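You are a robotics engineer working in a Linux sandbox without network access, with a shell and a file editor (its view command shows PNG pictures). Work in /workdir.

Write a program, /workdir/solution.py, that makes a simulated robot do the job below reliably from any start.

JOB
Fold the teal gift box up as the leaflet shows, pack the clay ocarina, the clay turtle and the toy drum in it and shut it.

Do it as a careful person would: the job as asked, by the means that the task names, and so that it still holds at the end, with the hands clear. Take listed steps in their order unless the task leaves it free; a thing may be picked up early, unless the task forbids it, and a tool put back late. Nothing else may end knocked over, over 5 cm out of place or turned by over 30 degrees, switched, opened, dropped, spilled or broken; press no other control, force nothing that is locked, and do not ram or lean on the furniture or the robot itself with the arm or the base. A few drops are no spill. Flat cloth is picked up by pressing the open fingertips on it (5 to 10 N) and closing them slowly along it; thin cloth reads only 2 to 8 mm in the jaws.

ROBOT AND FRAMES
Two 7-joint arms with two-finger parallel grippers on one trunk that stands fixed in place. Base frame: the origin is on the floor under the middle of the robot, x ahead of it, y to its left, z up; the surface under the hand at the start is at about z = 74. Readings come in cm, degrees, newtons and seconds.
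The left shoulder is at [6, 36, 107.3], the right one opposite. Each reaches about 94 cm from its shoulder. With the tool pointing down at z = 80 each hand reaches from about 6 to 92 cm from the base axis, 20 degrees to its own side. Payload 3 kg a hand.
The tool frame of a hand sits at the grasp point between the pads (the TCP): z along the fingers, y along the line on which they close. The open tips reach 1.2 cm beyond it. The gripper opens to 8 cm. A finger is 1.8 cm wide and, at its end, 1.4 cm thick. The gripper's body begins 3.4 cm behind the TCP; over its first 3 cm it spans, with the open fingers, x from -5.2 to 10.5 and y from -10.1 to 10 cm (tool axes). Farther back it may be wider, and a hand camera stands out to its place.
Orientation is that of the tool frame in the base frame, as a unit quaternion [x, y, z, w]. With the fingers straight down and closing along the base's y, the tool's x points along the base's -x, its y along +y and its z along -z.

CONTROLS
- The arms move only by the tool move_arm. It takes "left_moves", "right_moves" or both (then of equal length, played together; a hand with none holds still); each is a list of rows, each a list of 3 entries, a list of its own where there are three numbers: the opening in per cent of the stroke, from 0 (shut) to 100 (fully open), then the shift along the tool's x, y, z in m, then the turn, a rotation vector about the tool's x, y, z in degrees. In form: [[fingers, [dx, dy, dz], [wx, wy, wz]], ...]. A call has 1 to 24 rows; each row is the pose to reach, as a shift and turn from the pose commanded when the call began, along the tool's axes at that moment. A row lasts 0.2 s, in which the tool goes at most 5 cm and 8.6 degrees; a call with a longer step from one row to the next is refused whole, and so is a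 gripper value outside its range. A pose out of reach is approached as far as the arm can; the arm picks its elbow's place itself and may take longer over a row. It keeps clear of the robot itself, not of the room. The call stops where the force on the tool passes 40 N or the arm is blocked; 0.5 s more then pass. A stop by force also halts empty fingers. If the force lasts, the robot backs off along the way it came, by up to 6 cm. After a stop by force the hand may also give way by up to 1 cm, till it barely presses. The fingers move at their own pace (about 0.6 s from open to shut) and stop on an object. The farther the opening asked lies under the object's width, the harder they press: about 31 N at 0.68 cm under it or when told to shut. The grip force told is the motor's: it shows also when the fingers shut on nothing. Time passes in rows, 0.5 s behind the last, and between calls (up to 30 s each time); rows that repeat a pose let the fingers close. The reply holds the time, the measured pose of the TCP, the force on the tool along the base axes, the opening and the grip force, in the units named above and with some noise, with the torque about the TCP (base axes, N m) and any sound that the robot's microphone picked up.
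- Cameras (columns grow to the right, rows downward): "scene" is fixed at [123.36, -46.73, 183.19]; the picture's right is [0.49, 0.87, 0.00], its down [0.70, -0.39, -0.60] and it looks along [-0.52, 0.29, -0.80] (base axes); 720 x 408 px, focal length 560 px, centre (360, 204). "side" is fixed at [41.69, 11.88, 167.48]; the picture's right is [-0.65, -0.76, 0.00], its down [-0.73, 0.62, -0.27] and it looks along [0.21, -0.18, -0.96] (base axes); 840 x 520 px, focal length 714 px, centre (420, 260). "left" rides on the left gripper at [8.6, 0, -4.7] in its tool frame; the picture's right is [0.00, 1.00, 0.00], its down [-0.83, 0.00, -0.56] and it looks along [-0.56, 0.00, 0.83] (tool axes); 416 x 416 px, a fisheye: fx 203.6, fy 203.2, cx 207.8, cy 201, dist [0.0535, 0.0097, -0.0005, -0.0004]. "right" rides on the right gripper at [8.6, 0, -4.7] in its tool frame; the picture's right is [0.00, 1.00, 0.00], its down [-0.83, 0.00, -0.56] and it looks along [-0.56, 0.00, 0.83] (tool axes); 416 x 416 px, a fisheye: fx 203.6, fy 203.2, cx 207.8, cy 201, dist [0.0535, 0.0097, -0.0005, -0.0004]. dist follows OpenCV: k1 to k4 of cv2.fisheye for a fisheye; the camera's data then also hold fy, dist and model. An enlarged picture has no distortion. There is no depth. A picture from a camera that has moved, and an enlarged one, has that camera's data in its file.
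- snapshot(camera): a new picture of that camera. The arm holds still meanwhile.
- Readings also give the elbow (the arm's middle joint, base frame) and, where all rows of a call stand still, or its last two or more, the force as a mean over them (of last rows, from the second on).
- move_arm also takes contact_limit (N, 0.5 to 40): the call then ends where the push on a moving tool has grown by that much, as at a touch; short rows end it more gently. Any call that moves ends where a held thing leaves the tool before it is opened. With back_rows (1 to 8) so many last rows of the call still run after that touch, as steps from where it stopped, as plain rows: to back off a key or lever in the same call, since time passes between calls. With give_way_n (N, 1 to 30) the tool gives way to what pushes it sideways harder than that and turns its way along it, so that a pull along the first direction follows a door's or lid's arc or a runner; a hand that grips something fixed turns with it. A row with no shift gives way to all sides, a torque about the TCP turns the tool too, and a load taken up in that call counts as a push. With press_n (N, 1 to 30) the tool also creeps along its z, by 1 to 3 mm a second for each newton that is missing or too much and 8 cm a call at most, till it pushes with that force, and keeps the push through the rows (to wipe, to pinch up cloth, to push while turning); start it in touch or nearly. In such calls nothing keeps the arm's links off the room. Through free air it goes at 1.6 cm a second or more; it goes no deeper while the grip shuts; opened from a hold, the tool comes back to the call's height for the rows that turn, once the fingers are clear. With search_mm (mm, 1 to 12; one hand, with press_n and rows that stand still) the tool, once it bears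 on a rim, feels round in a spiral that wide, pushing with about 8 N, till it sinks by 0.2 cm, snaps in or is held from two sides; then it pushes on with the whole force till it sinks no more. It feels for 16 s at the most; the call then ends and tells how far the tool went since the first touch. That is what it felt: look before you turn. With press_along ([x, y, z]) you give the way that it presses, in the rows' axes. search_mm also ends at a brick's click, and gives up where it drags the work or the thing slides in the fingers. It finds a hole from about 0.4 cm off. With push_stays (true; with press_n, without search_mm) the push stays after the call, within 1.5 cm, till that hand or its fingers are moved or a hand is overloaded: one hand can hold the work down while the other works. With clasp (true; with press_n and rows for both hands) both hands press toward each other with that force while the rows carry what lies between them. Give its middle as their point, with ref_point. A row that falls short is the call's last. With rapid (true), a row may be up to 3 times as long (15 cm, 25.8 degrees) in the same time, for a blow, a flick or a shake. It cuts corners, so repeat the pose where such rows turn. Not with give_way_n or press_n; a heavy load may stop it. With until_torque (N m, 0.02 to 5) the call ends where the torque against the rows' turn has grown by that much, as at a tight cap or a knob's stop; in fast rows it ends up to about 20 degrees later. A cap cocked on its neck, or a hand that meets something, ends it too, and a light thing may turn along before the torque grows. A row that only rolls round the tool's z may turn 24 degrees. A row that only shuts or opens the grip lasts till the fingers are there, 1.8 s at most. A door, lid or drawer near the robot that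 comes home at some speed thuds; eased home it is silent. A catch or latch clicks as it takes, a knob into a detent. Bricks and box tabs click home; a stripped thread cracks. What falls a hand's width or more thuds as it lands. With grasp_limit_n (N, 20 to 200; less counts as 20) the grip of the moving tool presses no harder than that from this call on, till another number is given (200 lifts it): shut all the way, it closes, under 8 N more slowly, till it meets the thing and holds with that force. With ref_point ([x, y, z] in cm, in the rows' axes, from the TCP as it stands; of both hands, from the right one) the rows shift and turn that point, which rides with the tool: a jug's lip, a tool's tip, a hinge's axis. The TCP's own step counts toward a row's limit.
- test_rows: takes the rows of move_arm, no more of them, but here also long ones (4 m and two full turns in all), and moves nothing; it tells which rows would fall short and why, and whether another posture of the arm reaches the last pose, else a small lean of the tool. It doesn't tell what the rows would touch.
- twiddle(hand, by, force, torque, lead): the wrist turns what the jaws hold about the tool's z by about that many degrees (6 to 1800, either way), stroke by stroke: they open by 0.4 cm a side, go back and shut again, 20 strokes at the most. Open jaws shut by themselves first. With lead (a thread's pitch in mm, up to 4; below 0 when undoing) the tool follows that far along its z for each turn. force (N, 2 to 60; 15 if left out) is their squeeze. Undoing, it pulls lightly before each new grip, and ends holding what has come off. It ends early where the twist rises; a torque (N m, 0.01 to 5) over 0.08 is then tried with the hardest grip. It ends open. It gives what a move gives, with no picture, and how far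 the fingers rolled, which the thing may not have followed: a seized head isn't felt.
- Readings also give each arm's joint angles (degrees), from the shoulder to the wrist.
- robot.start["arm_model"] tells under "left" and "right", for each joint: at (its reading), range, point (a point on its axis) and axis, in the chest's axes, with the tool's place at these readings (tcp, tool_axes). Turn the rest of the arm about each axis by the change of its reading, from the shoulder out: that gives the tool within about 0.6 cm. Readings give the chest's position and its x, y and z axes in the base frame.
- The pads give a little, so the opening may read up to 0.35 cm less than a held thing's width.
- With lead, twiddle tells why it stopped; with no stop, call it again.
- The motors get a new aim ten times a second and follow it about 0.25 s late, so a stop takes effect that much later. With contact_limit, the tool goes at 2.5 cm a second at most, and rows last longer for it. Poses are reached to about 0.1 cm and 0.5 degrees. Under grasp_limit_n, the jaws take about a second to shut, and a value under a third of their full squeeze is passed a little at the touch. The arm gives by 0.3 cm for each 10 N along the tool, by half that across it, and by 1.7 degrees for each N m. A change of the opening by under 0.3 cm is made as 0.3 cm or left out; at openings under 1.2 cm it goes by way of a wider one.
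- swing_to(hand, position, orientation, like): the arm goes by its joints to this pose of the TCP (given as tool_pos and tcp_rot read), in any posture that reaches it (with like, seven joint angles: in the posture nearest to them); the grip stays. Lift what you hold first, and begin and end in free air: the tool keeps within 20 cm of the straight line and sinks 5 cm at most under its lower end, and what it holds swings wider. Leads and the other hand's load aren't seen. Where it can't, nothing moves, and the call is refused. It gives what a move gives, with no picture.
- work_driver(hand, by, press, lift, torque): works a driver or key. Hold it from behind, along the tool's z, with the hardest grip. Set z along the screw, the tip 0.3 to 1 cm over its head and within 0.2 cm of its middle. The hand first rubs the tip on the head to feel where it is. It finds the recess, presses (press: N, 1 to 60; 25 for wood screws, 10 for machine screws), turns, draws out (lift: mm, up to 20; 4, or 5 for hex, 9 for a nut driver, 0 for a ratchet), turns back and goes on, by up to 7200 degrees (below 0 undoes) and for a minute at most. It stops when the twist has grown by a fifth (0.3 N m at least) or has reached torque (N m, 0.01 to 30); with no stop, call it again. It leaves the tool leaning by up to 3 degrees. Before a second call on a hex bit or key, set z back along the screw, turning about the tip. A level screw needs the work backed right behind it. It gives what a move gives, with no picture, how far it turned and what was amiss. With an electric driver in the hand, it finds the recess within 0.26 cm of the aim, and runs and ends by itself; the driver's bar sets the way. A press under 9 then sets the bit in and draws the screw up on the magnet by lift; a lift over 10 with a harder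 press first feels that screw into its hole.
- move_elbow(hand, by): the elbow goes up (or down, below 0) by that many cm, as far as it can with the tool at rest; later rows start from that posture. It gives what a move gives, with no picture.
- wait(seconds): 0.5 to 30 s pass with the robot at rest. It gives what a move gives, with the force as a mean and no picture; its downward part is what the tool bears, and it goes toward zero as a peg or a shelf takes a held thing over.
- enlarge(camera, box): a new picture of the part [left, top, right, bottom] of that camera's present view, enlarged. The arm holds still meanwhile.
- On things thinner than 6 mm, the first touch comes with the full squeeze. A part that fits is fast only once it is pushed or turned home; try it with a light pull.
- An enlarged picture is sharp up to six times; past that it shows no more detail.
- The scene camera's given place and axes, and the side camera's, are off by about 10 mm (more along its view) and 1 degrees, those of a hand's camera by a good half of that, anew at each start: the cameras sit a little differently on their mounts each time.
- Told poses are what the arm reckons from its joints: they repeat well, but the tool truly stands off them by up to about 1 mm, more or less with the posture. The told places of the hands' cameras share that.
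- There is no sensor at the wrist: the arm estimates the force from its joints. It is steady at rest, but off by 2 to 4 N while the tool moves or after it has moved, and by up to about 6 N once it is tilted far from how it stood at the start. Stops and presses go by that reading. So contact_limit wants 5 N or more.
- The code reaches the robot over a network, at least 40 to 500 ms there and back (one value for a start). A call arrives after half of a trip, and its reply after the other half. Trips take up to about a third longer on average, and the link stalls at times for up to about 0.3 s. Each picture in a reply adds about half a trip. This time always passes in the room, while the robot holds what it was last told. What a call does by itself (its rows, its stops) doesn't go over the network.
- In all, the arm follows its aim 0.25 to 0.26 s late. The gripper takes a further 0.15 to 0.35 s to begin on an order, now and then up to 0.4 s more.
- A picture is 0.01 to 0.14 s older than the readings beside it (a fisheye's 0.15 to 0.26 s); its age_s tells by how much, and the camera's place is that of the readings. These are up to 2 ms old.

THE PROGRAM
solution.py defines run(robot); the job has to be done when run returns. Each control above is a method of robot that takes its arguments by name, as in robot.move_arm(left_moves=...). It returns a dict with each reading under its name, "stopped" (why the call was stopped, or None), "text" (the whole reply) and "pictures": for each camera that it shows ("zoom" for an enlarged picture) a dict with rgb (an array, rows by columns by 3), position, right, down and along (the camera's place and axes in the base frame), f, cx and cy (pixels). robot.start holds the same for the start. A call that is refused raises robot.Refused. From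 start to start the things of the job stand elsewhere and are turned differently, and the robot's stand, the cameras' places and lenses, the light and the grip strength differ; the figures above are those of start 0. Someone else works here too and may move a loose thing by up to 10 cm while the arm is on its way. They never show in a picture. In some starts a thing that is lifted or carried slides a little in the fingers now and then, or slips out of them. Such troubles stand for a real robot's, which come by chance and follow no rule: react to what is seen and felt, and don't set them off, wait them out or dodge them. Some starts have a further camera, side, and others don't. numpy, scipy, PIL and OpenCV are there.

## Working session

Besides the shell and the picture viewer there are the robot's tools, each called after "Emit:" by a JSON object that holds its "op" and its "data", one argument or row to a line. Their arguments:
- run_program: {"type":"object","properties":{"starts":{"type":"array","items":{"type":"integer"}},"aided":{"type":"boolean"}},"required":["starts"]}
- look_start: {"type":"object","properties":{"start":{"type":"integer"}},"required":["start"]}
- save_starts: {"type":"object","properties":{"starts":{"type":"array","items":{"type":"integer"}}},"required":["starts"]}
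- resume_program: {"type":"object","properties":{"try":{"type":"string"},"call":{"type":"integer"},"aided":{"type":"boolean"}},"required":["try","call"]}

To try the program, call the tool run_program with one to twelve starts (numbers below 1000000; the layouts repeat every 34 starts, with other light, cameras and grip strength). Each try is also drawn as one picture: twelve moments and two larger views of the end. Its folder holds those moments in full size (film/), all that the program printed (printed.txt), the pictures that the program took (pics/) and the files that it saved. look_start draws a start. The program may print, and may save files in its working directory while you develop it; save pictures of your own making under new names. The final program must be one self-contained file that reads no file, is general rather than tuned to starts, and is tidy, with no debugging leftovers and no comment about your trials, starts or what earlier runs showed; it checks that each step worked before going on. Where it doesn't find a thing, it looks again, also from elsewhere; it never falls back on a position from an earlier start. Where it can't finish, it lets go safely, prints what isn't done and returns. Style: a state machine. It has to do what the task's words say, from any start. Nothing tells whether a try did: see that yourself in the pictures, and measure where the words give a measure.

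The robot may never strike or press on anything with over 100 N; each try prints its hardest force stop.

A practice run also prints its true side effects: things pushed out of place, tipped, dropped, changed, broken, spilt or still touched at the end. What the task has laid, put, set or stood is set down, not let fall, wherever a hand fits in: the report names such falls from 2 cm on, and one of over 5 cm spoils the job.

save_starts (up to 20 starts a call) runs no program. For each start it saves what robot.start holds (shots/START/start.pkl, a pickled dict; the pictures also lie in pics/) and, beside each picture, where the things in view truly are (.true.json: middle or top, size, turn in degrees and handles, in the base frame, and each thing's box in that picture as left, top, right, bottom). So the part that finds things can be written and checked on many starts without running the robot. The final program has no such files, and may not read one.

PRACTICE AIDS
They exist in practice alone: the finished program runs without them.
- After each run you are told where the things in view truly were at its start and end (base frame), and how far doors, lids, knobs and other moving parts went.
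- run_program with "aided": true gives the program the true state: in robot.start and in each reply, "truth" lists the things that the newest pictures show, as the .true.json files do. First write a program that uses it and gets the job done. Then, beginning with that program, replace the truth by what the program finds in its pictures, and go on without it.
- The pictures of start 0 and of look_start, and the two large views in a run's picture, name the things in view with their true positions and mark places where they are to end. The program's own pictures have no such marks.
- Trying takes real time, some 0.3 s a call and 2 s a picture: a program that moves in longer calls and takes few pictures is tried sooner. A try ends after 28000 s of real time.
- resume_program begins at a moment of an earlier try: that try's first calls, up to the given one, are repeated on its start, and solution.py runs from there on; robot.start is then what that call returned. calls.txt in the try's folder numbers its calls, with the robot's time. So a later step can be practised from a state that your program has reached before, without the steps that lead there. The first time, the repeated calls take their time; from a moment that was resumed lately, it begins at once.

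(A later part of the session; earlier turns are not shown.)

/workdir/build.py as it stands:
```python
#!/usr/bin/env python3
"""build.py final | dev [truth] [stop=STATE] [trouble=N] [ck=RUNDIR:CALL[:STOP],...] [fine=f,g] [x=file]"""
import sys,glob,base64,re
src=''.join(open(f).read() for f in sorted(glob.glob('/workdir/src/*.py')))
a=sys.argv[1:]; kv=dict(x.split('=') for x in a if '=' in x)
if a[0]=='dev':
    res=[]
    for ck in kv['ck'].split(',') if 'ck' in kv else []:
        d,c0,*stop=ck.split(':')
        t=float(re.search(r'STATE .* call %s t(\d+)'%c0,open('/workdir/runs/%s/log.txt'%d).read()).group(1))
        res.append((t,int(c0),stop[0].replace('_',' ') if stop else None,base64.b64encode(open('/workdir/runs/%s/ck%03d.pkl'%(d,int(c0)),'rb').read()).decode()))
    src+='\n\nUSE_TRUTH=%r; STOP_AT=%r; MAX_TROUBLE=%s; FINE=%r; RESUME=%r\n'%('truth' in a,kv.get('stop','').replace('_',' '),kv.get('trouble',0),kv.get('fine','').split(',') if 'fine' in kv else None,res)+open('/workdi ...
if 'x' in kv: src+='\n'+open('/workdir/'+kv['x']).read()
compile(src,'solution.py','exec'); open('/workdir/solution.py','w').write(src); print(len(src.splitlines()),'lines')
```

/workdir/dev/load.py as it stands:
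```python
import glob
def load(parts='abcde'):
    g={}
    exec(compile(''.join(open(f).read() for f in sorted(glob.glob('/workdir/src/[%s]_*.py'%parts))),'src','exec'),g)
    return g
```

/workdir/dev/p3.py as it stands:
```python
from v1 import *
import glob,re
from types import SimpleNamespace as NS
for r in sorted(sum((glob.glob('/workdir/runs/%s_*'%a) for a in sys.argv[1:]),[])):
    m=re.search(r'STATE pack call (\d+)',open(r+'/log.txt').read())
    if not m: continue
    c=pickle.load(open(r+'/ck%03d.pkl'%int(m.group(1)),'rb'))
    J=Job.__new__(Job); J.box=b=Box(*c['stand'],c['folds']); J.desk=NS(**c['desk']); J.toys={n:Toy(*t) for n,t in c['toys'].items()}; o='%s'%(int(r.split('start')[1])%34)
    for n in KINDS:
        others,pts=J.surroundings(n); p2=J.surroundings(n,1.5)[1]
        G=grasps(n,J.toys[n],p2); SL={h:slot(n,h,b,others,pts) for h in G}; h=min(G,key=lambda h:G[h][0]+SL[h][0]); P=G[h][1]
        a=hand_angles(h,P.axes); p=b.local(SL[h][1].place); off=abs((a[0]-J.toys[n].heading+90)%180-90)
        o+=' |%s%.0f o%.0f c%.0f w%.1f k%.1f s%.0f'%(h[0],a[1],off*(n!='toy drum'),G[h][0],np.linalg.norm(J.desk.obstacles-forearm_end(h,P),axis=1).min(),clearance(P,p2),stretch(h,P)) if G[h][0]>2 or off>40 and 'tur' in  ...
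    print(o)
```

```bash
cd /workdir; cat src/a_head.py src/b_arms.py src/e_plan.py
```

```text
"""Fold the teal gift box, pack three toys in it and shut it.

Lengths are in cm, angles in degrees. Box work is described in the box's own frame:
U across the box toward the robot's left, Y from the front wall toward the lid, Z up from the table.
"""
import re
from collections import Counter, namedtuple
from functools import partial

import cv2
import numpy as np
from scipy.ndimage import binary_fill_holes, map_coordinates
from scipy.spatial.transform import Rotation

HANDS = ('left', 'right')
SIDE = {'left': 1, 'right': -1}
OTHER = {'left': 'right', 'right': 'left'}
TABLE = 74.0
LEAFLET_LEAN = 0.5      # the leaflet leans away to the left by at least this much for each cm of height


def vec(*values):
    return np.array(values, float)


def sind(angle):
    return np.sin(np.radians(angle))


def cosd(angle):
    return np.cos(np.radians(angle))


def unit(angle):
    return vec(cosd(angle), sind(angle))


def steps(start, end, size):
    """Values from just after start up to end, at most size apart."""
    return np.linspace(start, end, int(np.ceil(abs(end - start) / size - 1e-6)) + 1)[1:]


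class Failed(Exception):
    """A step did not go as planned; the state machine looks again and decides."""


# ---------------------------------------------------------------- arms

TIP = 1.25              # fingertips beyond the TCP
FINGER = 1.25           # from a finger's pad to its back
HALF_WIDTH = 0.9        # half a finger's width
GRASP_LEVEL = 0.45      # fingertips over the floor when they take a toy
WRIST = 21.0            # wrist above the TCP, along the tool
REACH = 78.0            # comfortable distance from shoulder to wrist
ELBOW_ROOM = 28.5       # nearer to the trunk than this, two hands get in each other's way
FOREARM_ROOM = 12.5     # from the middle of the forearm's end to anything beside it
SHOULDER = {'left': vec(6, 36, 107.3), 'right': vec(6, -36, 107.3)}
MID_HEADING = {'left': 95.0, 'right': 230.0}    # middle of each wrist's travel
ELBOWS_UP = {'left': 15.0, 'right': 22.0}       # third joint, for elbows that stand up and only a little out
ELBOWS_OUT = {'left': 45.0, 'right': 42.0}      # the same, for forearms that keep apart close to the trunk
DOWN = np.diag([1.0, -1.0, -1.0])

Pose = namedtuple('Pose', 'place axes opening')


def attitude(head, lean, roll):
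    """Upright axes turned to a heading, leaned toward it and rolled toward its left."""
    return Rotation.from_euler('ZXY', [head, -roll, lean], degrees=True).as_matrix()


def hand_angles(hand, axes):
    """Heading (within the wrist's travel), lean and roll of a tool orientation."""
    head, roll, lean = Rotation.from_matrix(axes @ DOWN).as_euler('ZXY', degrees=True)
    return vec((head - MID_HEADING[hand] + 180) % 360 + MID_HEADING[hand] - 180, lean, -roll)


def stretch(hand, pose):
    """Distance from the shoulder to the wrist in that pose."""
    return np.linalg.norm(pose.place - WRIST * pose.axes[:, 2] - SHOULDER[hand])


def twist(hand, pose):
    """How far the last joint stands from the middle of its travel in that pose, with the elbow up."""
    x, y, _ = pose.place - WRIST * pose.axes[:, 2] - SHOULDER[hand]
    return abs(hand_angles(hand, pose.axes)[0] - np.degrees(np.arctan2(y, x)) - 180 + 45 * SIDE[hand])


def forearm_end(hand, pose):
    """The forearm ends beside the wrist, toward the shoulder."""
    along = pose.axes[:, 2]
    wrist = pose.place - WRIST * along
    toward = np.cross(np.cross(along, SHOULDER[hand] - wrist), along)
    return wrist + 8.8 * toward / np.linalg.norm(toward)


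def safe_drop(z):
    """How far the TCP may sink in one row from that height, so that a thing in its way is not struck hard."""
    return max(0.85, (z - TABLE - 8) / 2)


class Frame:
    """A frame on the table. With mirror set its first axis is flipped."""

    def __init__(self, x, y, yaw=0.0, mirror=False, z=TABLE):
        self.origin, self.mirror = vec(x, y, z), mirror
        self.axes = attitude(yaw, 0, 0) @ np.diag([-1.0 if mirror else 1.0, 1.0, 1.0])

    def world(self, points):
        return self.origin + np.asarray(points, float) @ self.axes.T

    def local(self, points):
        return (np.asarray(points, float) - self.origin) @ self.axes

    def pose(self, point, head, lean=0.0, roll=0.0, opening=0.0, ahead=0.0, aside=0.0):
        """The pose that puts one spot of the fingertips' plane at point.

        The camera side of the hand faces head. The spot lies ahead (toward head) and aside
        (toward head + 90) of the middle between the tips.
        """
        turn = self.axes @ attitude(head, lean, roll)
        x, z = turn[:, 0], -turn[:, 2]
        return Pose(self.world(point) - turn @ vec(ahead, aside, -TIP), np.c_[x, np.cross(z, x), z], opening)


class Arms:
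    """Moves the hands through poses given in the base frame and keeps the latest readings."""

    def __init__(self, robot):
        self.robot = robot
        self.reply = robot.start
        self.aim = {hand: self.measured(hand) for hand in HANDS}
        self.stale = set()      # hands whose aim was last taken from a reading under load
        self.clicks = 0
        self.upset = False

    def measured(self, hand):
        axes = Rotation.from_quat(self.reply[hand + '_tcp_rot']).as_matrix()
        return Pose(vec(*self.reply[hand + '_tool_pos']), axes, min(8.0, self.opening(hand)))

    def opening(self, hand):
        return self.reply[hand + '_opening']

    def grips(self, hand):
        return self.opening(hand) > self.aim[hand].opening + 0.1 and self.reply[hand + '_grasp_force'] > 5

    def holds_toy(self, hand):
        return self.grips(hand) and self.aim[hand].opening == 0 and self.opening(hand) > 2.5

    def force(self, hand):
        return vec(*self.reply[hand + '_contact_force'])

    def tips(self, hand):
        pose = self.measured(hand)
        return pose.place + TIP * pose.axes[:, 2]

    def shifted(self, hand, shift, opening=None):
        aim = self.aim[hand]
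        return Pose(aim.place + shift, aim.axes, aim.opening if opening is None else opening)

    def raised(self, hand, by, opening=None):
        return self.shifted(hand, vec(0, 0, by), opening)

    def between(self, hand, start, end):
        return self._rows({hand: [end]}, 2, 15, {hand: start})[hand]

    def _rows(self, ways, step, turn, starts):
        """Cuts the ways into short rows, the same number for each hand."""
        rows = {hand: [] for hand in ways}
        last = dict(starts)
        for index in range(len(next(iter(ways.values())))):
            legs = {}
            for hand, way in ways.items():
                legs[hand] = [np.r_[pose.place, hand_angles(hand, pose.axes), pose.opening]
                              for pose in (last[hand], way[index])]
                last[hand] = way[index]
            count = 1
            for a, b in legs.values():
                dh, dl, dr = np.abs(b - a)[3:6]
                angle = np.sqrt(dh ** 2 + dl ** 2 + dr ** 2 + 2 * dh * dl * sind(max(abs(a[5]), abs(b[5]))))
                count = max(count, int(np.ceil(max(np.linalg.norm((b - a)[:3]) / step, angle / turn) - 1e-6)))
            share = 0.0
            while share < 1 - 1e-6:
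                share = min(1.0, share + 1 / count,
                            *[share + safe_drop(a[2] + (b[2] - a[2]) * share) / (a[2] - b[2])
                              for a, b in legs.values() if b[2] < a[2]])
                for hand, (a, b) in legs.items():
                    v = a + (b - a) * share
                    rows[hand].append(Pose(v[:3], attitude(*v[3:6]) @ DOWN, v[6]))
        return rows

    def _send(self, rows, options):
        """One call of move_arm; the aims follow what the robot then holds."""
        moves = {}
        for hand, poses in rows.items():
            place, axes, _ = self.aim[hand]
            moves[hand + '_moves'] = [
                [float(np.clip(pose.opening * 12.5, 0, 100)), ((pose.place - place) @ axes / 100).tolist(),
                 np.degrees(Rotation.from_matrix(axes.T @ pose.axes).as_rotvec()).tolist()] for pose in poses]
        self.reply = self.robot.move_arm(**moves, **options)
        self.clicks += sum(line.count('click') for line in self.reply['text'].splitlines() if line.startswith('heard'))
        stop = self.reply['stopped'] or ''
        let_slip = re.search(r'row (\d+).*left the tool', stop)
        gentle = 'press_n' in options or 'as much' in stop or let_slip
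        trouble = stop if stop and not gentle else None
        for hand, poses in rows.items():
            goal, now = poses[-1], self.measured(hand)
            short = hand + ' hand out of reach' in self.reply['text']
            off = np.linalg.norm(goal.place - now.place)
            turned = np.degrees(Rotation.from_matrix(goal.axes.T @ now.axes).magnitude())
            if stop or gentle or short:
                self.aim[hand] = Pose(now.place, goal.axes if gentle and turned < 1.7 else now.axes, goal.opening)
                self.stale.add(hand)
                if short and not stop and off > 0.7:
                    trouble = 'the %s hand fell short of its pose' % hand
                continue
            free = np.linalg.norm(goal.place - self.aim[hand].place) > 1 and np.linalg.norm(self.force(hand)) < 4.5
            if free and (hand in self.stale or off > 0.25 or turned > 0.9):
                goal = Pose(now.place, now.axes if turned > 0.9 else goal.axes, goal.opening)
                self.stale.discard(hand)
            self.aim[hand] = goal
        if trouble:
            raise Failed(trouble)
        if let_slip:    # card slides out of the fingers in many a step; a lost toy shows in their opening
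            rest = {hand: poses[int(let_slip.group(1)):] for hand, poses in rows.items()}
            return any(rest.values()) and self.move(rest, 4.9, 8.5, **options)
        return bool(stop)

    def move(self, ways, step=4.5, turn=8.0, **options):
        """Plays equally long lists of poses together. Tells whether a touch ended the move."""
        rows = self._rows(ways, step, turn, self.aim)
        if len(next(iter(rows.values()))) <= 24:
            return self._send(rows, options)
        if self._send({hand: poses[:24] for hand, poses in rows.items()}, options):
            return True
        return self.move({hand: poses[24:] for hand, poses in rows.items()}, 4.9, 8.5, **options)

    def swing(self, hand, pose, like):
        self.reply = self.robot.swing_to(hand=hand, position=pose.place.tolist(), like=list(like),
                                         orientation=Rotation.from_matrix(pose.axes).as_quat().tolist())
        self.aim[hand] = self.measured(hand)._replace(opening=self.aim[hand].opening)

    def set_elbows(self, rolls):
        """Brings the elbows, which wander, to that posture. The hands have to be in free air."""
        for hand in HANDS:
            angles = vec(*self.reply[hand + '_joint angles'])
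            off = angles[2] - rolls[hand]
            if abs(off) > 12:
                angles[[0, 2, 4]] += off, -off, -angles[4]
                self.swing(hand, self.aim[hand], angles.tolist())

    def move_elbow(self, hand, by):
        self.reply = self.robot.move_elbow(hand=hand, by=by)
        self.stale.add(hand)

    def make_room(self, hand):
        """Close to the trunk, lowers an elbow that stands outward: that takes its forearm away from the other one."""
        _, pitch, roll, *_ = self.reply[hand + '_joint angles']
        if self.aim[hand].place[0] < 52 and pitch * sind(roll) > 2:
            self.move_elbow(hand, -2.5)

    def unwind(self):
        """Swings an arm whose wrist has turned over up and back into the posture of the start."""
        for hand in HANDS:
            angles = self.reply[hand + '_joint angles']
            if abs(angles[4]) > 120 or angles[5] < -15:
                (x, y, _), axes, opening = self.aim[hand]
                upright = attitude(hand_angles(hand, axes)[0], 0, 0) @ DOWN
                high = Pose(vec(np.clip(x, 45, 65), y + 6 * SIDE[hand], TABLE + 34), upright, opening)
                self.swing(hand, high, self.robot.start[hand + '_joint angles'])

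    def go(self, hand, *poses, **options):
        return self.move({hand: poses}, **options)

    def touch(self, hand, goal, step=0.3):
        """Goes toward goal till the hand meets something."""
        return self.go(hand, goal, step=step, contact_limit=5)

    def press(self, hand, force, way=None, stay=False):
        """Presses straight down with that force, on the spot or along a way."""
        aim = self.aim[hand]
        self.go(hand, *way or [aim] * 4, press_n=force, push_stays=stay, press_along=(-aim.axes[2]).tolist())

    def grip(self, hand, pose, force):
        """Shuts the fingers in that pose and tells the width of what they hold."""
        self.go(hand, *[pose._replace(opening=0.0)] * 3, grasp_limit_n=force)
        return self.opening(hand)


# ---------------------------------------------------------------- planning

PHASES = ('tray', 'lid', 'shut')


def outward(hand):
    """The heading, in the box's frame, that turns a hand's camera to its own side."""
    return 90 - 90 * SIDE[hand]


def roles(box):
    """The hand that works at the front wall and the one that works at the lid. The right one takes the far end."""
    return ('left', 'right') if box.mirror else ('right', 'left')


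def flat_lid_holder(box, hand):
    """The pose that pins the flat lid. The right hand leans far back, since its arm passes the front wall."""
    lean = 6 if hand == 'left' else 20
    return box.pose((2.8 * SIDE[hand], 16.5, 0.55 + HALF_WIDTH * sind(lean)), 90, lean, -12 * SIDE[hand])


def tray_holder(box, hand):
    """The pose that holds the tray down by one finger on a side wall's top."""
    return box.pose((SIDE_AT * SIDE[hand], -3.5, WALL + 0.45), 270, 20, 0, 8, aside=-4.62 * SIDE[hand])


def clearance(pose, points, load=0.0):
    """The least distance from the hand, and a toy of that radius in it, to any of the points."""
    if not len(points):
        return np.inf
    half = pose.opening / 2
    low = vec((-1, half, -1), (-1, half, -3.4), (-3, 0, -30), (-5.2, 0, -30), (-6, 0, -30), (-load, 0, -0.6))
    high = vec((1, half + 1.4, TIP), (1, half + 2.2, -1), (3, 10.2, -3.4), (10.5, 3, -3.4), (6, 6, -9), (load, load, 1.7))
    seen = (points - pose.place) @ pose.axes
    seen[:, 1] = np.abs(seen[:, 1])
    beyond = np.maximum(np.maximum(low[:, None] - seen, seen - high[:, None]), 0)[:6 if load else 5]
    return np.sqrt((beyond ** 2).sum(axis=2).min())


def toy_points(toys):
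    """Points that fill the toys' bodies."""
    points = [toy.place + vec(*reach * KINDS[name].sizes[0] * unit(way), z) for name, toy in toys.items()
              for way in range(0, 360, 30) for reach, z in ((1.1, 1.2), (0.6, 2.2))]
    return vec(*points).reshape(-1, 3)


def lack(have, want):
    return max(0.0, want - have)


def key_poses(box, phase):
    """The farthest-flung poses of a phase of the folding, and the stretch of the box that needs table under it."""
    front, lid = roles(box)
    f, l = SIDE[front], SIDE[lid]
    if phase == 'tray':
        poses = [(front, box.pose((0, -19.5, 0), outward(front))),
                 (front, box.pose((0, -16.5, 3.7), outward(front), 0, -17 * f)),
                 (lid, flat_lid_holder(box, lid)),
                 (lid, box.pose((0, 7.4, 5), 90, 32, 0, 8))]
        for hand, s in SIDE.items():
            poses += [(hand, box.pose((15 * s, 0, 0), 90)), (hand, box.pose((14.5 * s, 0, 1), outward(hand), 8)),
                      *[(hand, box.pose((5.4 * s, y, 2.6), outward(hand), 8, 0, 7)) for y in (-6.5, 6.5)]]
        return poses, (-13, 18)
    poses = [(front, tray_holder(box, front))]
    if phase == 'shut':
        return poses + [(front, box.pose((0, 12.5, 6), 90, 33, 0, 8)),
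                        (lid, box.pose((3 * l, -4.5, 7.5), outward(lid), 8, -35 * l, 3)),
                        (lid, box.pose((3 * l, 27, 11), outward(lid), 8, 10 * l))], (-9, 10)
    poses += [(lid, box.pose((4.4 * l, 32, 0), outward(lid))), (lid, box.pose((13.4 * l, 32.6, 4), outward(lid))),
              (lid, box.pose((4.4 * l, 29.7, 3.3), outward(lid), 0, 15 * l))]
    for hand, s in SIDE.items():
        poses += [(hand, box.pose((13.7 * s, 20.2, 0), 90)), (hand, box.pose((13.2 * s, 20.2, 1), outward(hand), 9)),
                  (hand, box.pose((14.9 * s, 20.2, 4), 90 - 40 * s)), (hand, box.pose((18 * s, 14, 16), outward(hand))),
                  (hand, box.pose((4.7 * s, 19.6, 0.4), outward(hand), 7, 0, 4))]
    return poses, (-9, 23.5)


class Siting:
    """Rates places for the box: in reach, on the table and clear of everything else.

    The box stands square to the robot. To be shut it needs its lid toward the robot, and turns by the right for that.
    """

    def __init__(self, box, phase, desk, toys):
        self.box, self.phase, self.desk, self.toys = box, phase, desk, toys
        self.yaw = 90 + 180 * (np.round((box.stand[2] - 90) / 180) - (box.mirror and phase == 'shut'))
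        self.mirror = sind(self.yaw) < 0
        self.later = PHASES[PHASES.index(phase) + 1:len(PHASES) - self.mirror]
        self.rim = box.local(box.edges())
        self.toy_points = toy_points(toys)

    def trouble(self, stand, phase):
        """By how many cm, in all, that stand falls short for the phase."""
        frame = Frame(*stand, self.mirror)
        poses, span = key_poses(frame, phase)
        corners = frame.world([(u, y, 0) for u in (-9.5, 9.5) for y in span])
        return (lack(corners[:, 0].min(), self.desk.near) + lack(corners[:, 1].min(), self.desk.right)
                + sum(lack(REACH, stretch(hand, pose)) for hand, pose in poses)
                + lack(min(pose.place[0] for _, pose in poses), ELBOW_ROOM)
                + lack(min(clearance(pose, self.desk.obstacles) for hand, pose in poses if hand == 'left'), 2)
                + 3 * lack(min(clearance(pose, self.toy_points) for _, pose in poses), 1))

    def shove(self, stand):
        """How far the card would push into the toys on its way to that stand."""
        worst = 0.0
        for share in np.linspace(0.2, 1, 5):
            rim = Frame(*self.box.stand + share * (stand - self.box.stand), self.mirror).world(self.rim)
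            for name, toy in self.toys.items():
                gap = np.linalg.norm((rim - toy.place)[:, :2], axis=1).min()
                inside = cv2.pointPolygonTest(cv2.convexHull(rim[:, :2].astype(np.float32)), toy.place[:2], False) > 0
                worst = max(worst, lack(-gap if inside else gap, KINDS[name].radius + 0.5))
        return worst

    def best(self):
        def cost(place):
            stand = vec(*place, self.yaw)
            return (self.trouble(stand, self.phase) + 0.3 * sum(self.trouble(stand, phase) for phase in self.later)
                    + 0.5 * self.shove(stand) + 0.01 * np.linalg.norm(place - self.box.stand[:2])
                    + 0.03 * lack(place[1] - self.desk.right, 13) + 0.1 * lack(place[1], -18) + 0.03 * lack(place[0], 52))

        place = min((vec(x, y) for x in range(42, 70, 4) for y in range(-28, 4, 4)), key=cost)
        for size in (2, 1, 0.5):
            place = min((place + size * vec(x, y) for x in (-1, 0, 1) for y in (-1, 0, 1)), key=cost)
        return vec(*place, self.yaw)


def within_wrist(hand, pose):
    return abs(hand_angles(hand, pose.axes)[0] - MID_HEADING[hand]) < 158


def grasps(name, toy, points):
    """For each hand, the best way to take the toy and its cost. Far toys are taken with the hand leaning back."""
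    kind, spot = KINDS[name], Frame(*toy.place[:2], z=toy.place[2])
    best = {}
    for hand in HANDS:
        for head in toy.heading + np.arange(0, 360, 15):
            for lean in range(0, -41, -8):
                for opening in (7.2, 5.8):
                    pose = spot.pose((0, 0, GRASP_LEVEL + 0.95 * sind(-lean)), head, lean, 0, opening)
                    pose = pose._replace(place=pose.place + vec(*unit(head), 0) * 0.6 * sind(-lean))
                    cost = (3 * lack(REACH, stretch(hand, pose)) - lean / 12 + 0.4 * (7.2 - opening) + 0.3 * (hand == 'right')
                            + (kind.sizes[0] > kind.sizes[1]) * 4 * sind(head - toy.heading) ** 2
                            + 0.3 * lack(148, twist(hand, pose)))
                    if within_wrist(hand, pose) and cost < best.get(hand, (np.inf,))[0]:
                        cost += 5 * lack(clearance(pose, points), 1.5)
                        cost += 3 * lack(np.linalg.norm(points - forearm_end(hand, pose), axis=1).min(), FOREARM_ROOM)
                        best[hand] = min(best.get(hand, (np.inf,)), (cost, pose), key=lambda option: option[0])
    return best


def stowed(name, toy, box, slack=0.0):
    """Whether the toy lies in the tray, clear of where the wings and the flap go."""
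    u, y, _ = box.local(toy.place)
    size = KINDS[name].sizes[0] - slack
    return abs(u) + size < 6.5 and -5.6 < y - size and y + size < 6.7


def slot(name, hand, box, others, points):
    """The best pose in which that hand can lay the toy in the tray, and its cost."""
    kind = KINDS[name]
    best = np.inf, None
    for u in kind.slot[0] + np.arange(-7, 7.1, 0.5):
        for y in kind.slot[1] + np.arange(-6, 6.1, 0.5):
            place = box.world((u, y, 0))
            if not stowed(name, Toy(place, 0), box, slack=-0.3):
                continue
            base = 0.2 * np.hypot(u - kind.slot[0], y - kind.slot[1]) + 5 * sum(
                lack(np.linalg.norm((place - toy.place)[:2]), kind.sizes[0] + KINDS[other].sizes[0] + 0.8)
                for other, toy in others.items())
            for head in range(0, 360, 90):
                pose = box.pose((u, y, 2 * SKIN + GRASP_LEVEL), head, 0, 0, 2 * kind.sizes[1] + 0.8)
                cost = (base + 3 * lack(REACH, stretch(hand, pose))
                        + 5 * lack(6.5 - abs(u), kind.radius if head % 180 == 0 else 0))
                if within_wrist(hand, pose) and cost < best[0]:
                    cost += 5 * lack(clearance(pose._replace(place=pose.place + vec(0, 0, 1)), points), 0.6)
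                    best = min(best, (cost, pose), key=lambda option: option[0])
    return best
```

```bash
cd /workdir; sed -i "s/def load(parts='abcde')/def load(parts='abcdefg')/" dev/load.py; head -20 dev/v1.py; cd dev; time python3 p3.py 065 068 075 079
```

```text
import pickle,sys,time,load
globals().update(load.load())
np.set_printoptions(precision=2,suppress=True,linewidth=200)
def views_of(d): return [View(h,d[k+h],d[k+h]['tool'][1]) for k in ('surveyz_','lookz_') for h in HANDS]
def draw(v,box):
    im=cv2.resize(v.rgb[...,::-1].clip(0,255).astype(np.uint8),None,fx=2,fy=2)
    im[cv2.resize(v.unknown.astype(np.uint8),None,fx=2,fy=2)>0]//=2
    for n,p in v.skyline(box).items():
        for q in v.project(box.face(n,p,v.eye)): cv2.circle(im,tuple(np.round((q*2+0.5)*16).astype(int)),16,(0,0,255),-1,shift=4)
    return im
if __name__=='__main__':
  for s in sys.argv[1:]:
    d=pickle.load(open(f'/workdir/runs/036_start{s}/data.pkl','rb')); t=time.process_time()
    V=views_of(d); t1=time.process_time()
    c=search_box(V[:2],{}); m=[misfit(V[:2],b) for b in c]; b=c[np.argmin(m)]; t2=time.process_time()
    b2,mt=calibrate(V,b); T=d['truth']['teal gift box']; tr=vec(*T['centre'][:2],T['yaw'])
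    e=lambda b:(b.stand-tr+180)%360-180
    g=np.concatenate([v.gaps(b2,v.skyline(b2)) for v in V])
    print(s,np.array(m),e(b),e(b2),'mis %.3f gap %.2f %.2f'%(misfit(V,b2),np.median(g),np.median(abs(g))),mt['left'],mt['right'],'t %.1f %.1f %.1f'%(t1-t,t2-t1,time.process_time()-t2))
  cv2.imwrite('/workdir/v/a.png',np.hstack([draw(V[1],b2),draw(V[2],b2)]))
4 |l-40 o15 c5 w16.0 k1.3 s78 |l |l
6 |l |l |l
16 |l |r |r
23 |l-24 o30 c3 w18.6 k1.8 s76 |r |r-24 o0 c2 w34.5 k1.6 s49
27 |r |l-8 o30 c2 w13.3 k1.4 s66 |r
29 |l-24 o60 c5 w20.0 k3.9 s77 |l |l
33 |l-40 o45 c6 w15.4 k1.5 s78 |r |r-40 o0 c27 w22.8 k0.8 s84
0 |l-16 o45 c3 w17.7 k1.9 s78 |l |l
1 |l |l |r
3 |l |l |l
5 |r0 o45 c2 w20.7 k2.3 s75 |l |l
7 |l |l |l
9 |l |l |l
11 |l |l-8 o60 c4 w12.8 k1.7 s69 |l0 o0 c4 w18.9 k0.7 s48
13 |l-32 o0 c3 w20.2 k1.7 s75 |l |r
15 |r |l |r
8 |l |r |l
10 |l-8 o30 c3 w14.1 k1.2 s76 |l |l
12 |l |l |l
14 |r-24 o15 c3 w27.5 k5.4 s77 |l |r
17 |l |l |l
18 |l |l |l
25 |l-32 o0 c3 w15.5 k1.6 s71 |l |l
30 |r |l |l
33 |l-40 o45 c6 w15.2 k1.7 s78 |r0 o0 c2 w19.6 k1.3 s78 |l
20 |l-40 o75 c7 w13.0 k1.7 s77 |l |l
21 |l |l |l
22 |l-16 o15 c3 w12.4 k5.2 s78 |l0 o30 c3 w15.5 k1.3 s64 |r-32 o0 c4 w17.4 k1.4 s69
28 |l |l |l
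32 |l-8 o15 c3 w14.7 k1.1 s57 |l |r
2 |l0 o45 c2 w20.3 k2.1 s63 |l |l
4 |l-40 o15 c5 w16.2 k1.3 s78 |l |l
24 |l |l |l
26 |l-32 o75 c6 w13.6 k2.6 s77 |l |l
real	0m32.070s
user	0m31.432s
sys	0m0.736s
```

```bash
cd /workdir; cat dev/hook.py; cat ov.sh; ./build.py dev ck=079_start54:293,079_start94:303,079_start56:315,079_start65:138:back_wall; grep -h STATE runs/075_start51/log.txt | tail -8
```

```text
# ======== development hook (not part of the final program)
import pickle, base64, traceback, time
np.set_printoptions(precision=2, suppress=True, linewidth=200)
LOG=open('log.txt','w',buffering=1)
_print=print
def log(*a): LOG.write(' '.join(str(x) for x in a)+'\n')
def print(*a): log('##',*a); _print(*a)
SHORT={n:''.join(w[0] for w in n.split()) for n in CREASES}; SHORT.update({'lid':'l','flap':'f'})
class Spy:
    def __init__(s,robot):
        s.r=robot; s.start=robot.start; s.Refused=robot.Refused; s.T={}; s.fresh=set(); s.n=0; s.job=None; s.take(robot.start); s.time=robot.start.get('time_s',0)
    def take(s,r):
        for t in r.get('truth',[]): s.T[t['name']]=t; s.fresh.add(t['name'])
        s.time=r.get('time_s',getattr(s,'time',0)); return r
    def folds(s,only=None):
        b=s.T.get('teal gift box'); out={}
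        if not b: return out
        for n,t in s.T.items():
            if 'now' in t and n.startswith('teal gift box ') and (only is None or n in only):
                k=n[14:].replace('lid wing','wing').replace('lid flap','flap')
                if b['yaw']>0: k=k.replace('left','L').replace('right','left').replace('L','right')
                out[k]=t['now']
        return out
    def enlarge(s,**k): s.n+=1; return s.take(s.r.enlarge(**k))
    def swing_to(s,**k):
        s.n+=1; a=s.job.arms.reply[k['hand']+'_joint angles']; r=s.take(s.r.swing_to(**k)); log('  %d t%.0f swing'%(s.n,s.time),k['hand'],a,r[k['hand']+'_joint angles'],r['stopped'] or ''); return r
    def move_elbow(s,**k):
        s.n+=1; a=s.job.arms.reply[k['hand']+'_joint angles']; r=s.take(s.r.move_elbow(**k)); log('  %d t%.0f swing'%(s.n,s.time),k['hand'],'elbow',a,r[k['hand']+'_joint angles'],r['stopped'] or '','SHORT'*('out of reach' in r['text'])); return r
    def test_rows(s,**k): s.n+=1; return s.r.test_rows(**k)
    def wait(s,**k): s.n+=1; return s.take(s.r.wait(**k))
    def move_arm(s,**k):
        s.n+=1; before=s.folds(); r=s.take(s.r.move_arm(**k)); j=s.job; o=''
        who=[f.name for f in traceback.extract_stack()[:-1] if f.name not in ('go','move','_send','run','<module>','state','<genexpr>')][-2:]
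        for h in HANDS:
            if h+'_moves' in k or np.linalg.norm(r[h+'_contact_force'])>30:
                F=j.box or Frame(0,0); R=Rotation.from_quat(r[h+'_tcp_rot']).as_matrix()
                o+=' %s(%.2f %.2f %.2f|%.0f %.0f %.0f|%.1f)'%(h[0].upper(),*F.local(vec(*r[h+'_tool_pos'])+TIP*R[:,2]),*vec(*r[h+'_contact_force'])@F.axes,r[h+'_opening'])
        b=s.T.get('teal gift box')
        if b and j.box:
            p=j.box.local(b['centre'])
            if abs(p[:2]).max()>0.25 or b.get('tilt'): o+=' box %.1f %.1f t%s'%(*p[:2],b.get('tilt'))
        for n in ('leaflet',*KINDS):
            c=s.T.get(n,{}).get('centre'); l=s.__dict__.setdefault('at',{}).setdefault(n,c) or c; s.at[n]=l
            if c and np.hypot(c[0]-l[0],c[1]-l[1])>(0.15 if n=='leaflet' else 0.6): o+=' MOVED %s %.1f %.1f'%(n.split()[-1],c[0]-l[0],c[1]-l[1]); s.at[n]=c
        o+=' '+' '.join('%s=%.0f'%(SHORT[n],a) for n,a in s.folds().items() if abs(a-before.get(n,0))>2)
        ex=[l for l in r['text'].split('\n') if l.strip() and not l.startswith(('time_s','left_','right_','chest','left joints','right joints','stops so far'))]
        if 'out of reach' in r['text'] or 'leant' in r['text'] or who[0] in ('bend_flap','fold_wing'): o+=' q %s %s'%(r['left_joint angles'],r['right_joint angles'])
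        ex=[l[:150] for l in ex if 'as much' not in l and 'press_n' not in k or l.startswith('heard')]
        if r['stopped'] and ('blocked' in r['stopped'] or 'passed its' in r['stopped']): log('FULL',repr(r['text']))
        log('  %d t%.0f'%(s.n,s.time),'/'.join(who)+('*' if r['stopped'] else ''),o,*ex)
        return r
def run(robot):
    spy=Spy(robot); job=Job(spy); spy.job=job; state0='survey'; looks=[]
    stop_at=STOP_AT; globals()['JOB']=job
    if RESUME and spy.time>5:
        _,spy.n,stop,data=min(RESUME,key=lambda r:abs(r[0]-spy.time)); stop_at=stop or STOP_AT
        st=pickle.loads(base64.b64decode(data)); state0=st['state']; job.mounts=st['mounts']; job.loose=st['loose']; job.box=Box(*st['stand'],st['folds'])
        job.toys={n:Toy(*t) for n,t in st['toys'].items()}; job.desk=Desk.__new__(Desk); job.desk.__dict__.update(st['desk']); job.arms.clicks=st['clicks']; job.arms.upset=st.get('upset',False)
    view0=job.view
    def view(hand,part=WIDE):
        r=spy.enlarge(camera=hand,box=part); p=r['pictures']['zoom']; v=View(hand,p,job.arms.measured(hand).axes); v.mount(job.mounts[hand])
        v.raw=dict(hand=hand,picture=p,axes=v.tool_axes,mount=job.mounts[hand],n=spy.n)
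        if part!=WIDE or job.desk is None: pickle.dump(dict(v.raw,truth=dict(spy.T)),open('view%03d.pkl'%spy.n,'wb'))
        return v
    job.view=view
    match0=job.match
    def match(views):
        t=time.process_time(); b=match0(views); tb=spy.T.get('teal gift box'); tf=spy.folds()
        pickle.dump(dict(views=[v.raw for v in views],stand=job.box.stand,folds=job.box.folds,expected=job.expected,loose=job.loose,truth=dict(spy.T),true_folds=tf),open('look%03d.pkl'%spy.n,'wb'))
        o='LOOK %d (%.1f %.1f %.1f) mis %.3f cpu %.1f'%(spy.n,*b.stand,misfit(views,b),time.process_time()-t)
        if tb: o+=' err %.2f %.2f %.1f'%(*b.local(tb['centre'])[:2],(b.stand[2]-tb['yaw']+180)%360-180)
        log(o,' '.join('%s=%.0f%s'%(SHORT[n],b.folds[n],'/%.0f'%tf[n] if n in tf else '') for n in job.loose))
        if USE_TRUTH and tb:
            good=np.abs(b.local(tb['centre'])[:2]).max()<0.35 and abs((b.stand[2]-tb['yaw']+180)%360-180)<1.3
            return Box(*(b.stand if good else (*tb['centre'][:2],tb['yaw'])),{**b.folds,**tf})
        return b
    job.match=match
    misfit0=misfit
    def misfit1(views,b):
        m=misfit0(views,b)
        if traceback.extract_stack()[-2].name=='shut': log('AJAR? %.0f %.3f'%(b.lid_slope(),m)); cv2.imwrite('ajar%03d.png'%spy.n,views[0].rgb[:,:,::-1].astype(np.uint8))
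        return m
    globals()['misfit']=misfit1
    send0=job.arms._send
    def send(rows,o):
        r=send0(rows,o)
        for h,p in rows.items():
            a=job.arms.aim[h]; off=np.linalg.norm(a.place-p[-1].place); t=np.degrees(Rotation.from_matrix(a.axes.T@p[-1].axes).magnitude())
            if not o and (off>0.25 or t>0.5): log('     resync',h,'%.2f %.1f'%(off,t))
        return r
    job.arms._send=send
    see0=job.see_toys
    def see(views):
        out=see0(views); log('TOYS',*['%s%s(%.1f %.1f)%s'%(n[-7:].split()[-1][:3],'' if n in out else '?',*job.box.local(t.place)[:2],'e%.1f'%np.linalg.norm(t.place[:2]-spy.T[n]['centre'][:2]) if n in spy.T else '') for n,t in job.toys.items()]); return out
    job.see_toys=see
    def wrap(name):
        fn=getattr(job,name.replace(' ','_'))
        def state():
            log('STATE',name,'call',spy.n,'t%.0f'%spy.time)
            if job.desk: pickle.dump(dict(state=name,mounts=job.mounts,loose=job.loose,stand=job.box.stand,folds=job.box.folds,toys={n:tuple(t) for n,t in job.toys.items()},desk=job.desk.__dict__,clicks=job.arms.clicks),open('ck%03d.pkl'%spy.n,'wb'))
            nxt=fn()
            if name=='survey': log('DESK',job.desk.near,job.desk.right,job.box.stand,job.mounts,spy.T.get('teal gift box'))
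            return 'done' if nxt==stop_at else nxt
        setattr(job,name.replace(' ','_'),state)
    for name in VISITS: wrap(name)
    if FINE:
        move0=job.arms.move
        def move(ways,step=4.5,turn=8.0,**o):
            if o or not any(f.name in FINE for f in traceback.extract_stack()[-3:]): return move0(ways,step,turn,**o)
            rows=job.arms._rows(ways,step,turn,job.arms.aim); n=len(next(iter(rows.values())))
            for i in range(0,n,3): job.arms._send({h:p[i:i+3] for h,p in rows.items()},o)
            return False
        job.arms.move=move
    if MAX_TROUBLE:
        go0=job.let_go; count=[0]
        def let_go():
            go0(); count[0]+=1
            if count[0]>=MAX_TROUBLE:
                try: job.look()
                except Failed: pass
                raise StopIteration
        job.let_go=let_go
    try: job.run(state0)
    except StopIteration: log('STOPPED')
    except Exception: log(traceback.format_exc()); raise
    log('END t%.0f'%spy.time,' '.join('%s=%.0f'%(SHORT[n],a) for n,a in spy.folds().items()))
#!/bin/bash
# ov.sh RUNPREFIX : short overview of each start
for r in /workdir/runs/$1_*; do echo "== $(basename $r): $(grep -E '^STATE' $r/log.txt | awk '{n=$2; if($3!="call") n=$2 substr($3,1,1); printf "%s%s ", substr(n,1,2) substr(n,length(n),1), ":" $(NF-1)}')"; grep -E '^##|Traceback|Error' $r/log.txt | cut -c1-150; grep END $r/log.txt; done
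1796 lines
STATE wings call 289 t605
STATE wings call 320 t670
STATE pack call 320 t670
STATE pack call 337 t702
STATE pack call 352 t725
STATE pack call 369 t762
STATE shut call 369 t762
STATE shut call 394 t819
```

Emit:
{"op": "resume_program", "data": {
  "try": "079_start54",
  "call": 293,
  "aided": true
}}

```text
start 54: the program ran to its end; ended at 839 s after 86 calls; force stops 0; side effects: none; picture: runs/081_start54/film.png
truly, at the start (base frame, cm): teal gift box middle [67.9, -8.4, 74.1], turned 81.0 degrees; clay ocarina middle [89.1, 12.5, 75.1], turned 118.0 degrees; teal gift box inside top [67.7, -8.4, 74.3], turned 81.0 degrees; clay turtle middle [66.8, 12.0, 75.1], turned -58.0 degrees; toy drum middle [51.6, 13.0, 75.1], turned 153.0 degrees; leaflet middle [62.4, 29.2, 87.3], turned -4.0 degrees; teal gift box left lid wing middle [47.5, -14.5, 74.1], turned to 0.0 degrees (shut 90.0, open 0.0); teal gift box left back ear middle [56.8, -17.1, 74.1], turned to 0.0 degrees (shut 90.0, open 0.0); teal gift box lid middle [49.2, -5.6, 74.1], turned to 0.0 degrees (shut 90.0, open 0.0); teal gift box back wall middle [58.3, -7.0, 74.1], turned to -0.0 degrees (shut 90.0, open 0.0); teal gift box lid flap middle [40.5, -4.2, 74.1], turned to 0.0 degrees (shut 90.0, open 0.0); teal gift box left side middle [66.3, -18.5, 74.1], turned to -0.0 degrees (shut 90.0, open 0.0); teal gift box right back ear middle [59.9, 3.1, 74.1], turned to 0.0 degrees (shut 90.0, open 0.0); teal gift box right lid wing middle [50.2, 3.5, 74.1], turned to 0.0 degrees (shut 90.0, open 0.0); teal gift box right side middle [69.4, 1.7, 74.1], turned to -0.0 degrees (shut 90.0, open 0.0); teal gift box left front ear middle [76.0, -20.0, 74.1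], turned to -0.0 degrees (shut 90.0, open 0.0)
truly, at the end (base frame, cm): teal gift box middle [60.1, -1.8, 74.1], turned 89.0 degrees; clay ocarina middle [58.6, -4.8, 75.4], turned -156.0 degrees; teal gift box inside top [59.9, -1.8, 74.3], turned 89.0 degrees; clay turtle middle [58.8, 0.9, 75.4], turned -58.0 degrees; toy drum middle [63.1, -1.3, 75.4], turned -115.0 degrees; leaflet middle [62.4, 29.2, 87.3], turned -4.0 degrees; teal gift box left lid wing middle [59.5, -8.9, 77.0], turned to 92.8 degrees (shut 90.0, open 0.0); teal gift box right lid wing middle [59.8, 5.3, 77.0], turned to 93.2 degrees (shut 90.0, open 0.0); teal gift box left side middle [59.9, -9.4, 76.7], turned to 90.0 degrees (shut 90.0, open 0.0); teal gift box right side middle [60.3, 5.9, 76.7], turned to 90.0 degrees (shut 90.0, open 0.0); teal gift box lid middle [59.4, -1.8, 78.9], turned to 95.1 degrees (shut 90.0, open 0.0); teal gift box right back ear middle [53.4, 3.2, 76.7], turned to 89.5 degrees (shut 90.0, open 0.0); teal gift box left back ear middle [53.2, -6.4, 76.7], turned to 89.5 degrees (shut 90.0, open 0.0); teal gift box wall top middle [67.0, -2.0, 79.3], turned to 85.6 degrees (shut 90.0, open 0.0); teal gift box left front ear middle [66.8, -6.7, 76.7], turned to 89.6 degrees (shut 90.0, open 0.0); teal gift box right front ear middle [67.1, 2.8, 76.7], turned to 89.6 degrees (shut 90.0, open 0.0)
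truly, parts that move: teal gift box left lid wing turns from 90 (shut) to 0 (open) degrees: 0 at the start, 0 to 171.1 on the way, 92.8 at the end; teal gift box left back ear turns from 90 (shut) to 0 (open) degrees: 0 at the start, -45.8 to 164.8 on the way, 89.5 at the end; teal gift box lid turns from 90 (shut) to 0 (open) degrees: 0 at the start, -0.7 to 95.1 on the way, 95.1 at the end; teal gift box back wall turns from 90 (shut) to 0 (open) degrees: -0 at the start, -0.9 to 90.5 on the way, 87.7 at the end; teal gift box lid flap turns from 90 (shut) to 0 (open) degrees: 0 at the start, 0 to 108.4 on the way, 84.6 at the end; teal gift box left side turns from 90 (shut) to 0 (open) degrees: -0 at the start, -0 to 152.1 on the way, 90 at the end; teal gift box right back ear turns from 90 (shut) to 0 (open) degrees: 0 at the start, -44.6 to 162.3 on the way, 89.5 at the end; teal gift box right lid wing turns from 90 (shut) to 0 (open) degrees: 0 at the start, 0 to 171 on the way, 93.2 at the end
The box is folded, packed and shut.
```

Emit:
{"op": "resume_program", "data": {
  "try": "079_start94",
  "call": 303,
  "aided": true
}}

```text
start 94: the program ran to its end; ended at 823 s after 88 calls; force stops 0; side effects: none; picture: runs/082_start94/film.png
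truly, at the start (base frame, cm): teal gift box middle [69.2, -2.0, 74.1], turned 93.0 degrees; clay ocarina middle [89.9, 13.2, 75.1], turned 107.0 degrees; teal gift box inside top [69.0, -2.0, 74.3], turned 93.0 degrees; clay turtle middle [64.6, 16.7, 75.1], turned 131.0 degrees; toy drum middle [56.0, 17.5, 75.1], turned -102.0 degrees; leaflet middle [65.0, 32.3, 87.3], turned 0.0 degrees; teal gift box left lid wing middle [50.4, -12.0, 74.1], turned to 0.0 degrees (shut 90.0, open 0.0); teal gift box left back ear middle [60.0, -12.7, 74.1], turned to 0.0 degrees (shut 90.0, open 0.0); teal gift box lid middle [50.3, -2.9, 74.1], turned to 0.0 degrees (shut 90.0, open 0.0); teal gift box back wall middle [59.5, -2.5, 74.1], turned to -0.0 degrees (shut 90.0, open 0.0); teal gift box left side middle [69.7, -12.2, 74.1], turned to -0.0 degrees (shut 90.0, open 0.0); teal gift box lid flap middle [41.5, -3.3, 74.1], turned to 0.0 degrees (shut 90.0, open 0.0); teal gift box right lid wing middle [49.5, 6.2, 74.1], turned to 0.0 degrees (shut 90.0, open 0.0); teal gift box right back ear middle [59.0, 7.7, 74.1], turned to 0.0 degrees (shut 90.0, open 0.0); teal gift box left front ear middle [79.4, -11.7, 74.1], turned to -0.0 degrees (shut 90.0, open 0.0); teal gift box right side middle [68.7, 8.2, 74.1], turned to -0.0 degrees (shut 90.0, open 0.0)
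truly, at the end (base frame, cm): teal gift box middle [60.9, 0.9, 74.1], turned 90.0 degrees; clay ocarina middle [59.3, -1.6, 75.4], turned -166.0 degrees; teal gift box inside top [60.8, 0.9, 74.3], turned 90.0 degrees; clay turtle middle [59.1, 4.5, 75.4], turned 116.0 degrees; toy drum middle [64.1, 1.4, 75.4], turned -166.0 degrees; leaflet middle [65.0, 32.3, 87.3], turned 0.0 degrees; teal gift box right lid wing middle [60.5, 8.0, 77.1], turned to 92.4 degrees (shut 90.0, open 0.0); teal gift box left lid wing middle [60.5, -6.2, 77.1], turned to 92.7 degrees (shut 90.0, open 0.0); teal gift box right side middle [60.9, 8.5, 76.7], turned to 90.6 degrees (shut 90.0, open 0.0); teal gift box left side middle [61.0, -6.7, 76.7], turned to 90.4 degrees (shut 90.0, open 0.0); teal gift box lid middle [60.2, 0.9, 79.0], turned to 94.2 degrees (shut 90.0, open 0.0); teal gift box right back ear middle [54.1, 5.6, 76.7], turned to 89.5 degrees (shut 90.0, open 0.0); teal gift box wall top middle [67.8, 0.9, 79.3], turned to 85.0 degrees (shut 90.0, open 0.0); teal gift box left back ear middle [54.1, -3.9, 76.7], turned to 89.5 degrees (shut 90.0, open 0.0); teal gift box right front ear middle [67.8, 5.6, 76.7], turned to 89.6 degrees (shut 90.0, open 0.0); teal gift box left front ear middle [67.8, -3.8, 76.7], turned to 89.6 degrees (shut 90.0, open 0.0)
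truly, parts that move: teal gift box left lid wing turns from 90 (shut) to 0 (open) degrees: 0 at the start, 0 to 171.4 on the way, 92.7 at the end; teal gift box left back ear turns from 90 (shut) to 0 (open) degrees: 0 at the start, -55.9 to 165.6 on the way, 89.5 at the end; teal gift box lid turns from 90 (shut) to 0 (open) degrees: 0 at the start, -0.7 to 94.2 on the way, 94.2 at the end; teal gift box back wall turns from 90 (shut) to 0 (open) degrees: -0 at the start, -0.9 to 90.5 on the way, 86.6 at the end; teal gift box left side turns from 90 (shut) to 0 (open) degrees: -0 at the start, -3.6 to 154.9 on the way, 90.4 at the end; teal gift box lid flap turns from 90 (shut) to 0 (open) degrees: 0 at the start, -2 to 100 on the way, 85.5 at the end; teal gift box right lid wing turns from 90 (shut) to 0 (open) degrees: 0 at the start, 0 to 170.8 on the way, 92.4 at the end; teal gift box right back ear turns from 90 (shut) to 0 (open) degrees: 0 at the start, -42.6 to 164.7 on the way, 89.5 at the end
The box is folded, packed and shut.
```

Emit:
{"op": "resume_program", "data": {
  "try": "079_start56",
  "call": 315,
  "aided": true
}}

```text
start 56: the program ran to its end; ended at 959 s after 70 calls; force stops 0; side effects: none; picture: runs/083_start56/film.png
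truly, at the start (base frame, cm): teal gift box middle [69.8, -14.3, 74.1], turned 92.0 degrees; clay ocarina middle [83.7, 5.3, 75.1], turned 147.0 degrees; teal gift box inside top [69.7, -14.3, 74.3], turned 92.0 degrees; clay turtle middle [61.6, 4.7, 75.1], turned 1.0 degrees; toy drum middle [44.4, 2.0, 75.1], turned 168.0 degrees; leaflet middle [55.9, 23.6, 87.3], turned -2.0 degrees; teal gift box left lid wing middle [50.8, -24.0, 74.1], turned to 0.0 degrees (shut 90.0, open 0.0); teal gift box lid flap middle [42.2, -15.1, 74.1], turned to 0.0 degrees (shut 90.0, open 0.0); teal gift box lid middle [50.9, -14.8, 74.1], turned to 0.0 degrees (shut 90.0, open 0.0); teal gift box left back ear middle [60.4, -24.8, 74.1], turned to 0.0 degrees (shut 90.0, open 0.0); teal gift box back wall middle [60.1, -14.6, 74.1], turned to -0.0 degrees (shut 90.0, open 0.0); teal gift box right lid wing middle [50.4, -5.7, 74.1], turned to 0.0 degrees (shut 90.0, open 0.0); teal gift box left side middle [70.1, -24.5, 74.1], turned to -0.0 degrees (shut 90.0, open 0.0); teal gift box right back ear middle [59.9, -4.4, 74.1], turned to 0.0 degrees (shut 90.0, open 0.0); teal gift box right side middle [69.6, -4.1, 74.1], turned to -0.0 degrees (shut 90.0, open 0.0); teal gift box right front ear middle [79.3, -3.9, 74.1], turned to -0.0 degrees (shut 90.0, open 0.0)
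truly, at the end (base frame, cm): teal gift box middle [58.6, -4.7, 74.1], turned 89.0 degrees; clay ocarina middle [57.3, -7.5, 75.4], turned -100.0 degrees; teal gift box inside top [58.5, -4.7, 74.3], turned 89.0 degrees; clay turtle middle [56.8, -0.9, 75.4], turned 137.0 degrees; toy drum middle [61.2, -3.4, 75.4], turned 70.0 degrees; leaflet middle [55.9, 23.6, 87.3], turned -2.0 degrees; teal gift box right lid wing middle [58.3, 2.4, 77.1], turned to 93.4 degrees (shut 90.0, open 0.0); teal gift box left lid wing middle [58.0, -11.7, 77.1], turned to 94.3 degrees (shut 90.0, open 0.0); teal gift box right side middle [58.7, 3.0, 76.7], turned to 89.6 degrees (shut 90.0, open 0.0); teal gift box left side middle [58.5, -12.3, 76.7], turned to 90.7 degrees (shut 90.0, open 0.0); teal gift box lid middle [57.9, -4.7, 79.0], turned to 94.3 degrees (shut 90.0, open 0.0); teal gift box right back ear middle [51.9, 0.2, 76.7], turned to 89.6 degrees (shut 90.0, open 0.0); teal gift box wall top middle [65.5, -4.8, 79.3], turned to 85.4 degrees (shut 90.0, open 0.0); teal gift box left back ear middle [51.7, -9.3, 76.7], turned to 89.5 degrees (shut 90.0, open 0.0); teal gift box right front ear middle [65.5, -0.1, 76.7], turned to 89.6 degrees (shut 90.0, open 0.0); teal gift box left front ear middle [65.4, -9.5, 76.7], turned to 89.6 degrees (shut 90.0, open 0.0)
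truly, parts that move: teal gift box left lid wing turns from 90 (shut) to 0 (open) degrees: 0 at the start, 0 to 171.5 on the way, 94.3 at the end; teal gift box lid flap turns from 90 (shut) to 0 (open) degrees: 0 at the start, 0 to 103 on the way, 85.4 at the end; teal gift box lid turns from 90 (shut) to 0 (open) degrees: 0 at the start, -0.8 to 94.3 on the way, 94.3 at the end; teal gift box left back ear turns from 90 (shut) to 0 (open) degrees: 0 at the start, -48.4 to 163.9 on the way, 89.5 at the end; teal gift box back wall turns from 90 (shut) to 0 (open) degrees: -0 at the start, -1.1 to 90.5 on the way, 86.6 at the end; teal gift box right lid wing turns from 90 (shut) to 0 (open) degrees: 0 at the start, 0 to 171.1 on the way, 93.4 at the end; teal gift box left side turns from 90 (shut) to 0 (open) degrees: -0 at the start, -0 to 152.8 on the way, 90.7 at the end; teal gift box right back ear turns from 90 (shut) to 0 (open) degrees: 0 at the start, -41.4 to 164.2 on the way, 89.6 at the end
The box is folded, packed and shut.
```

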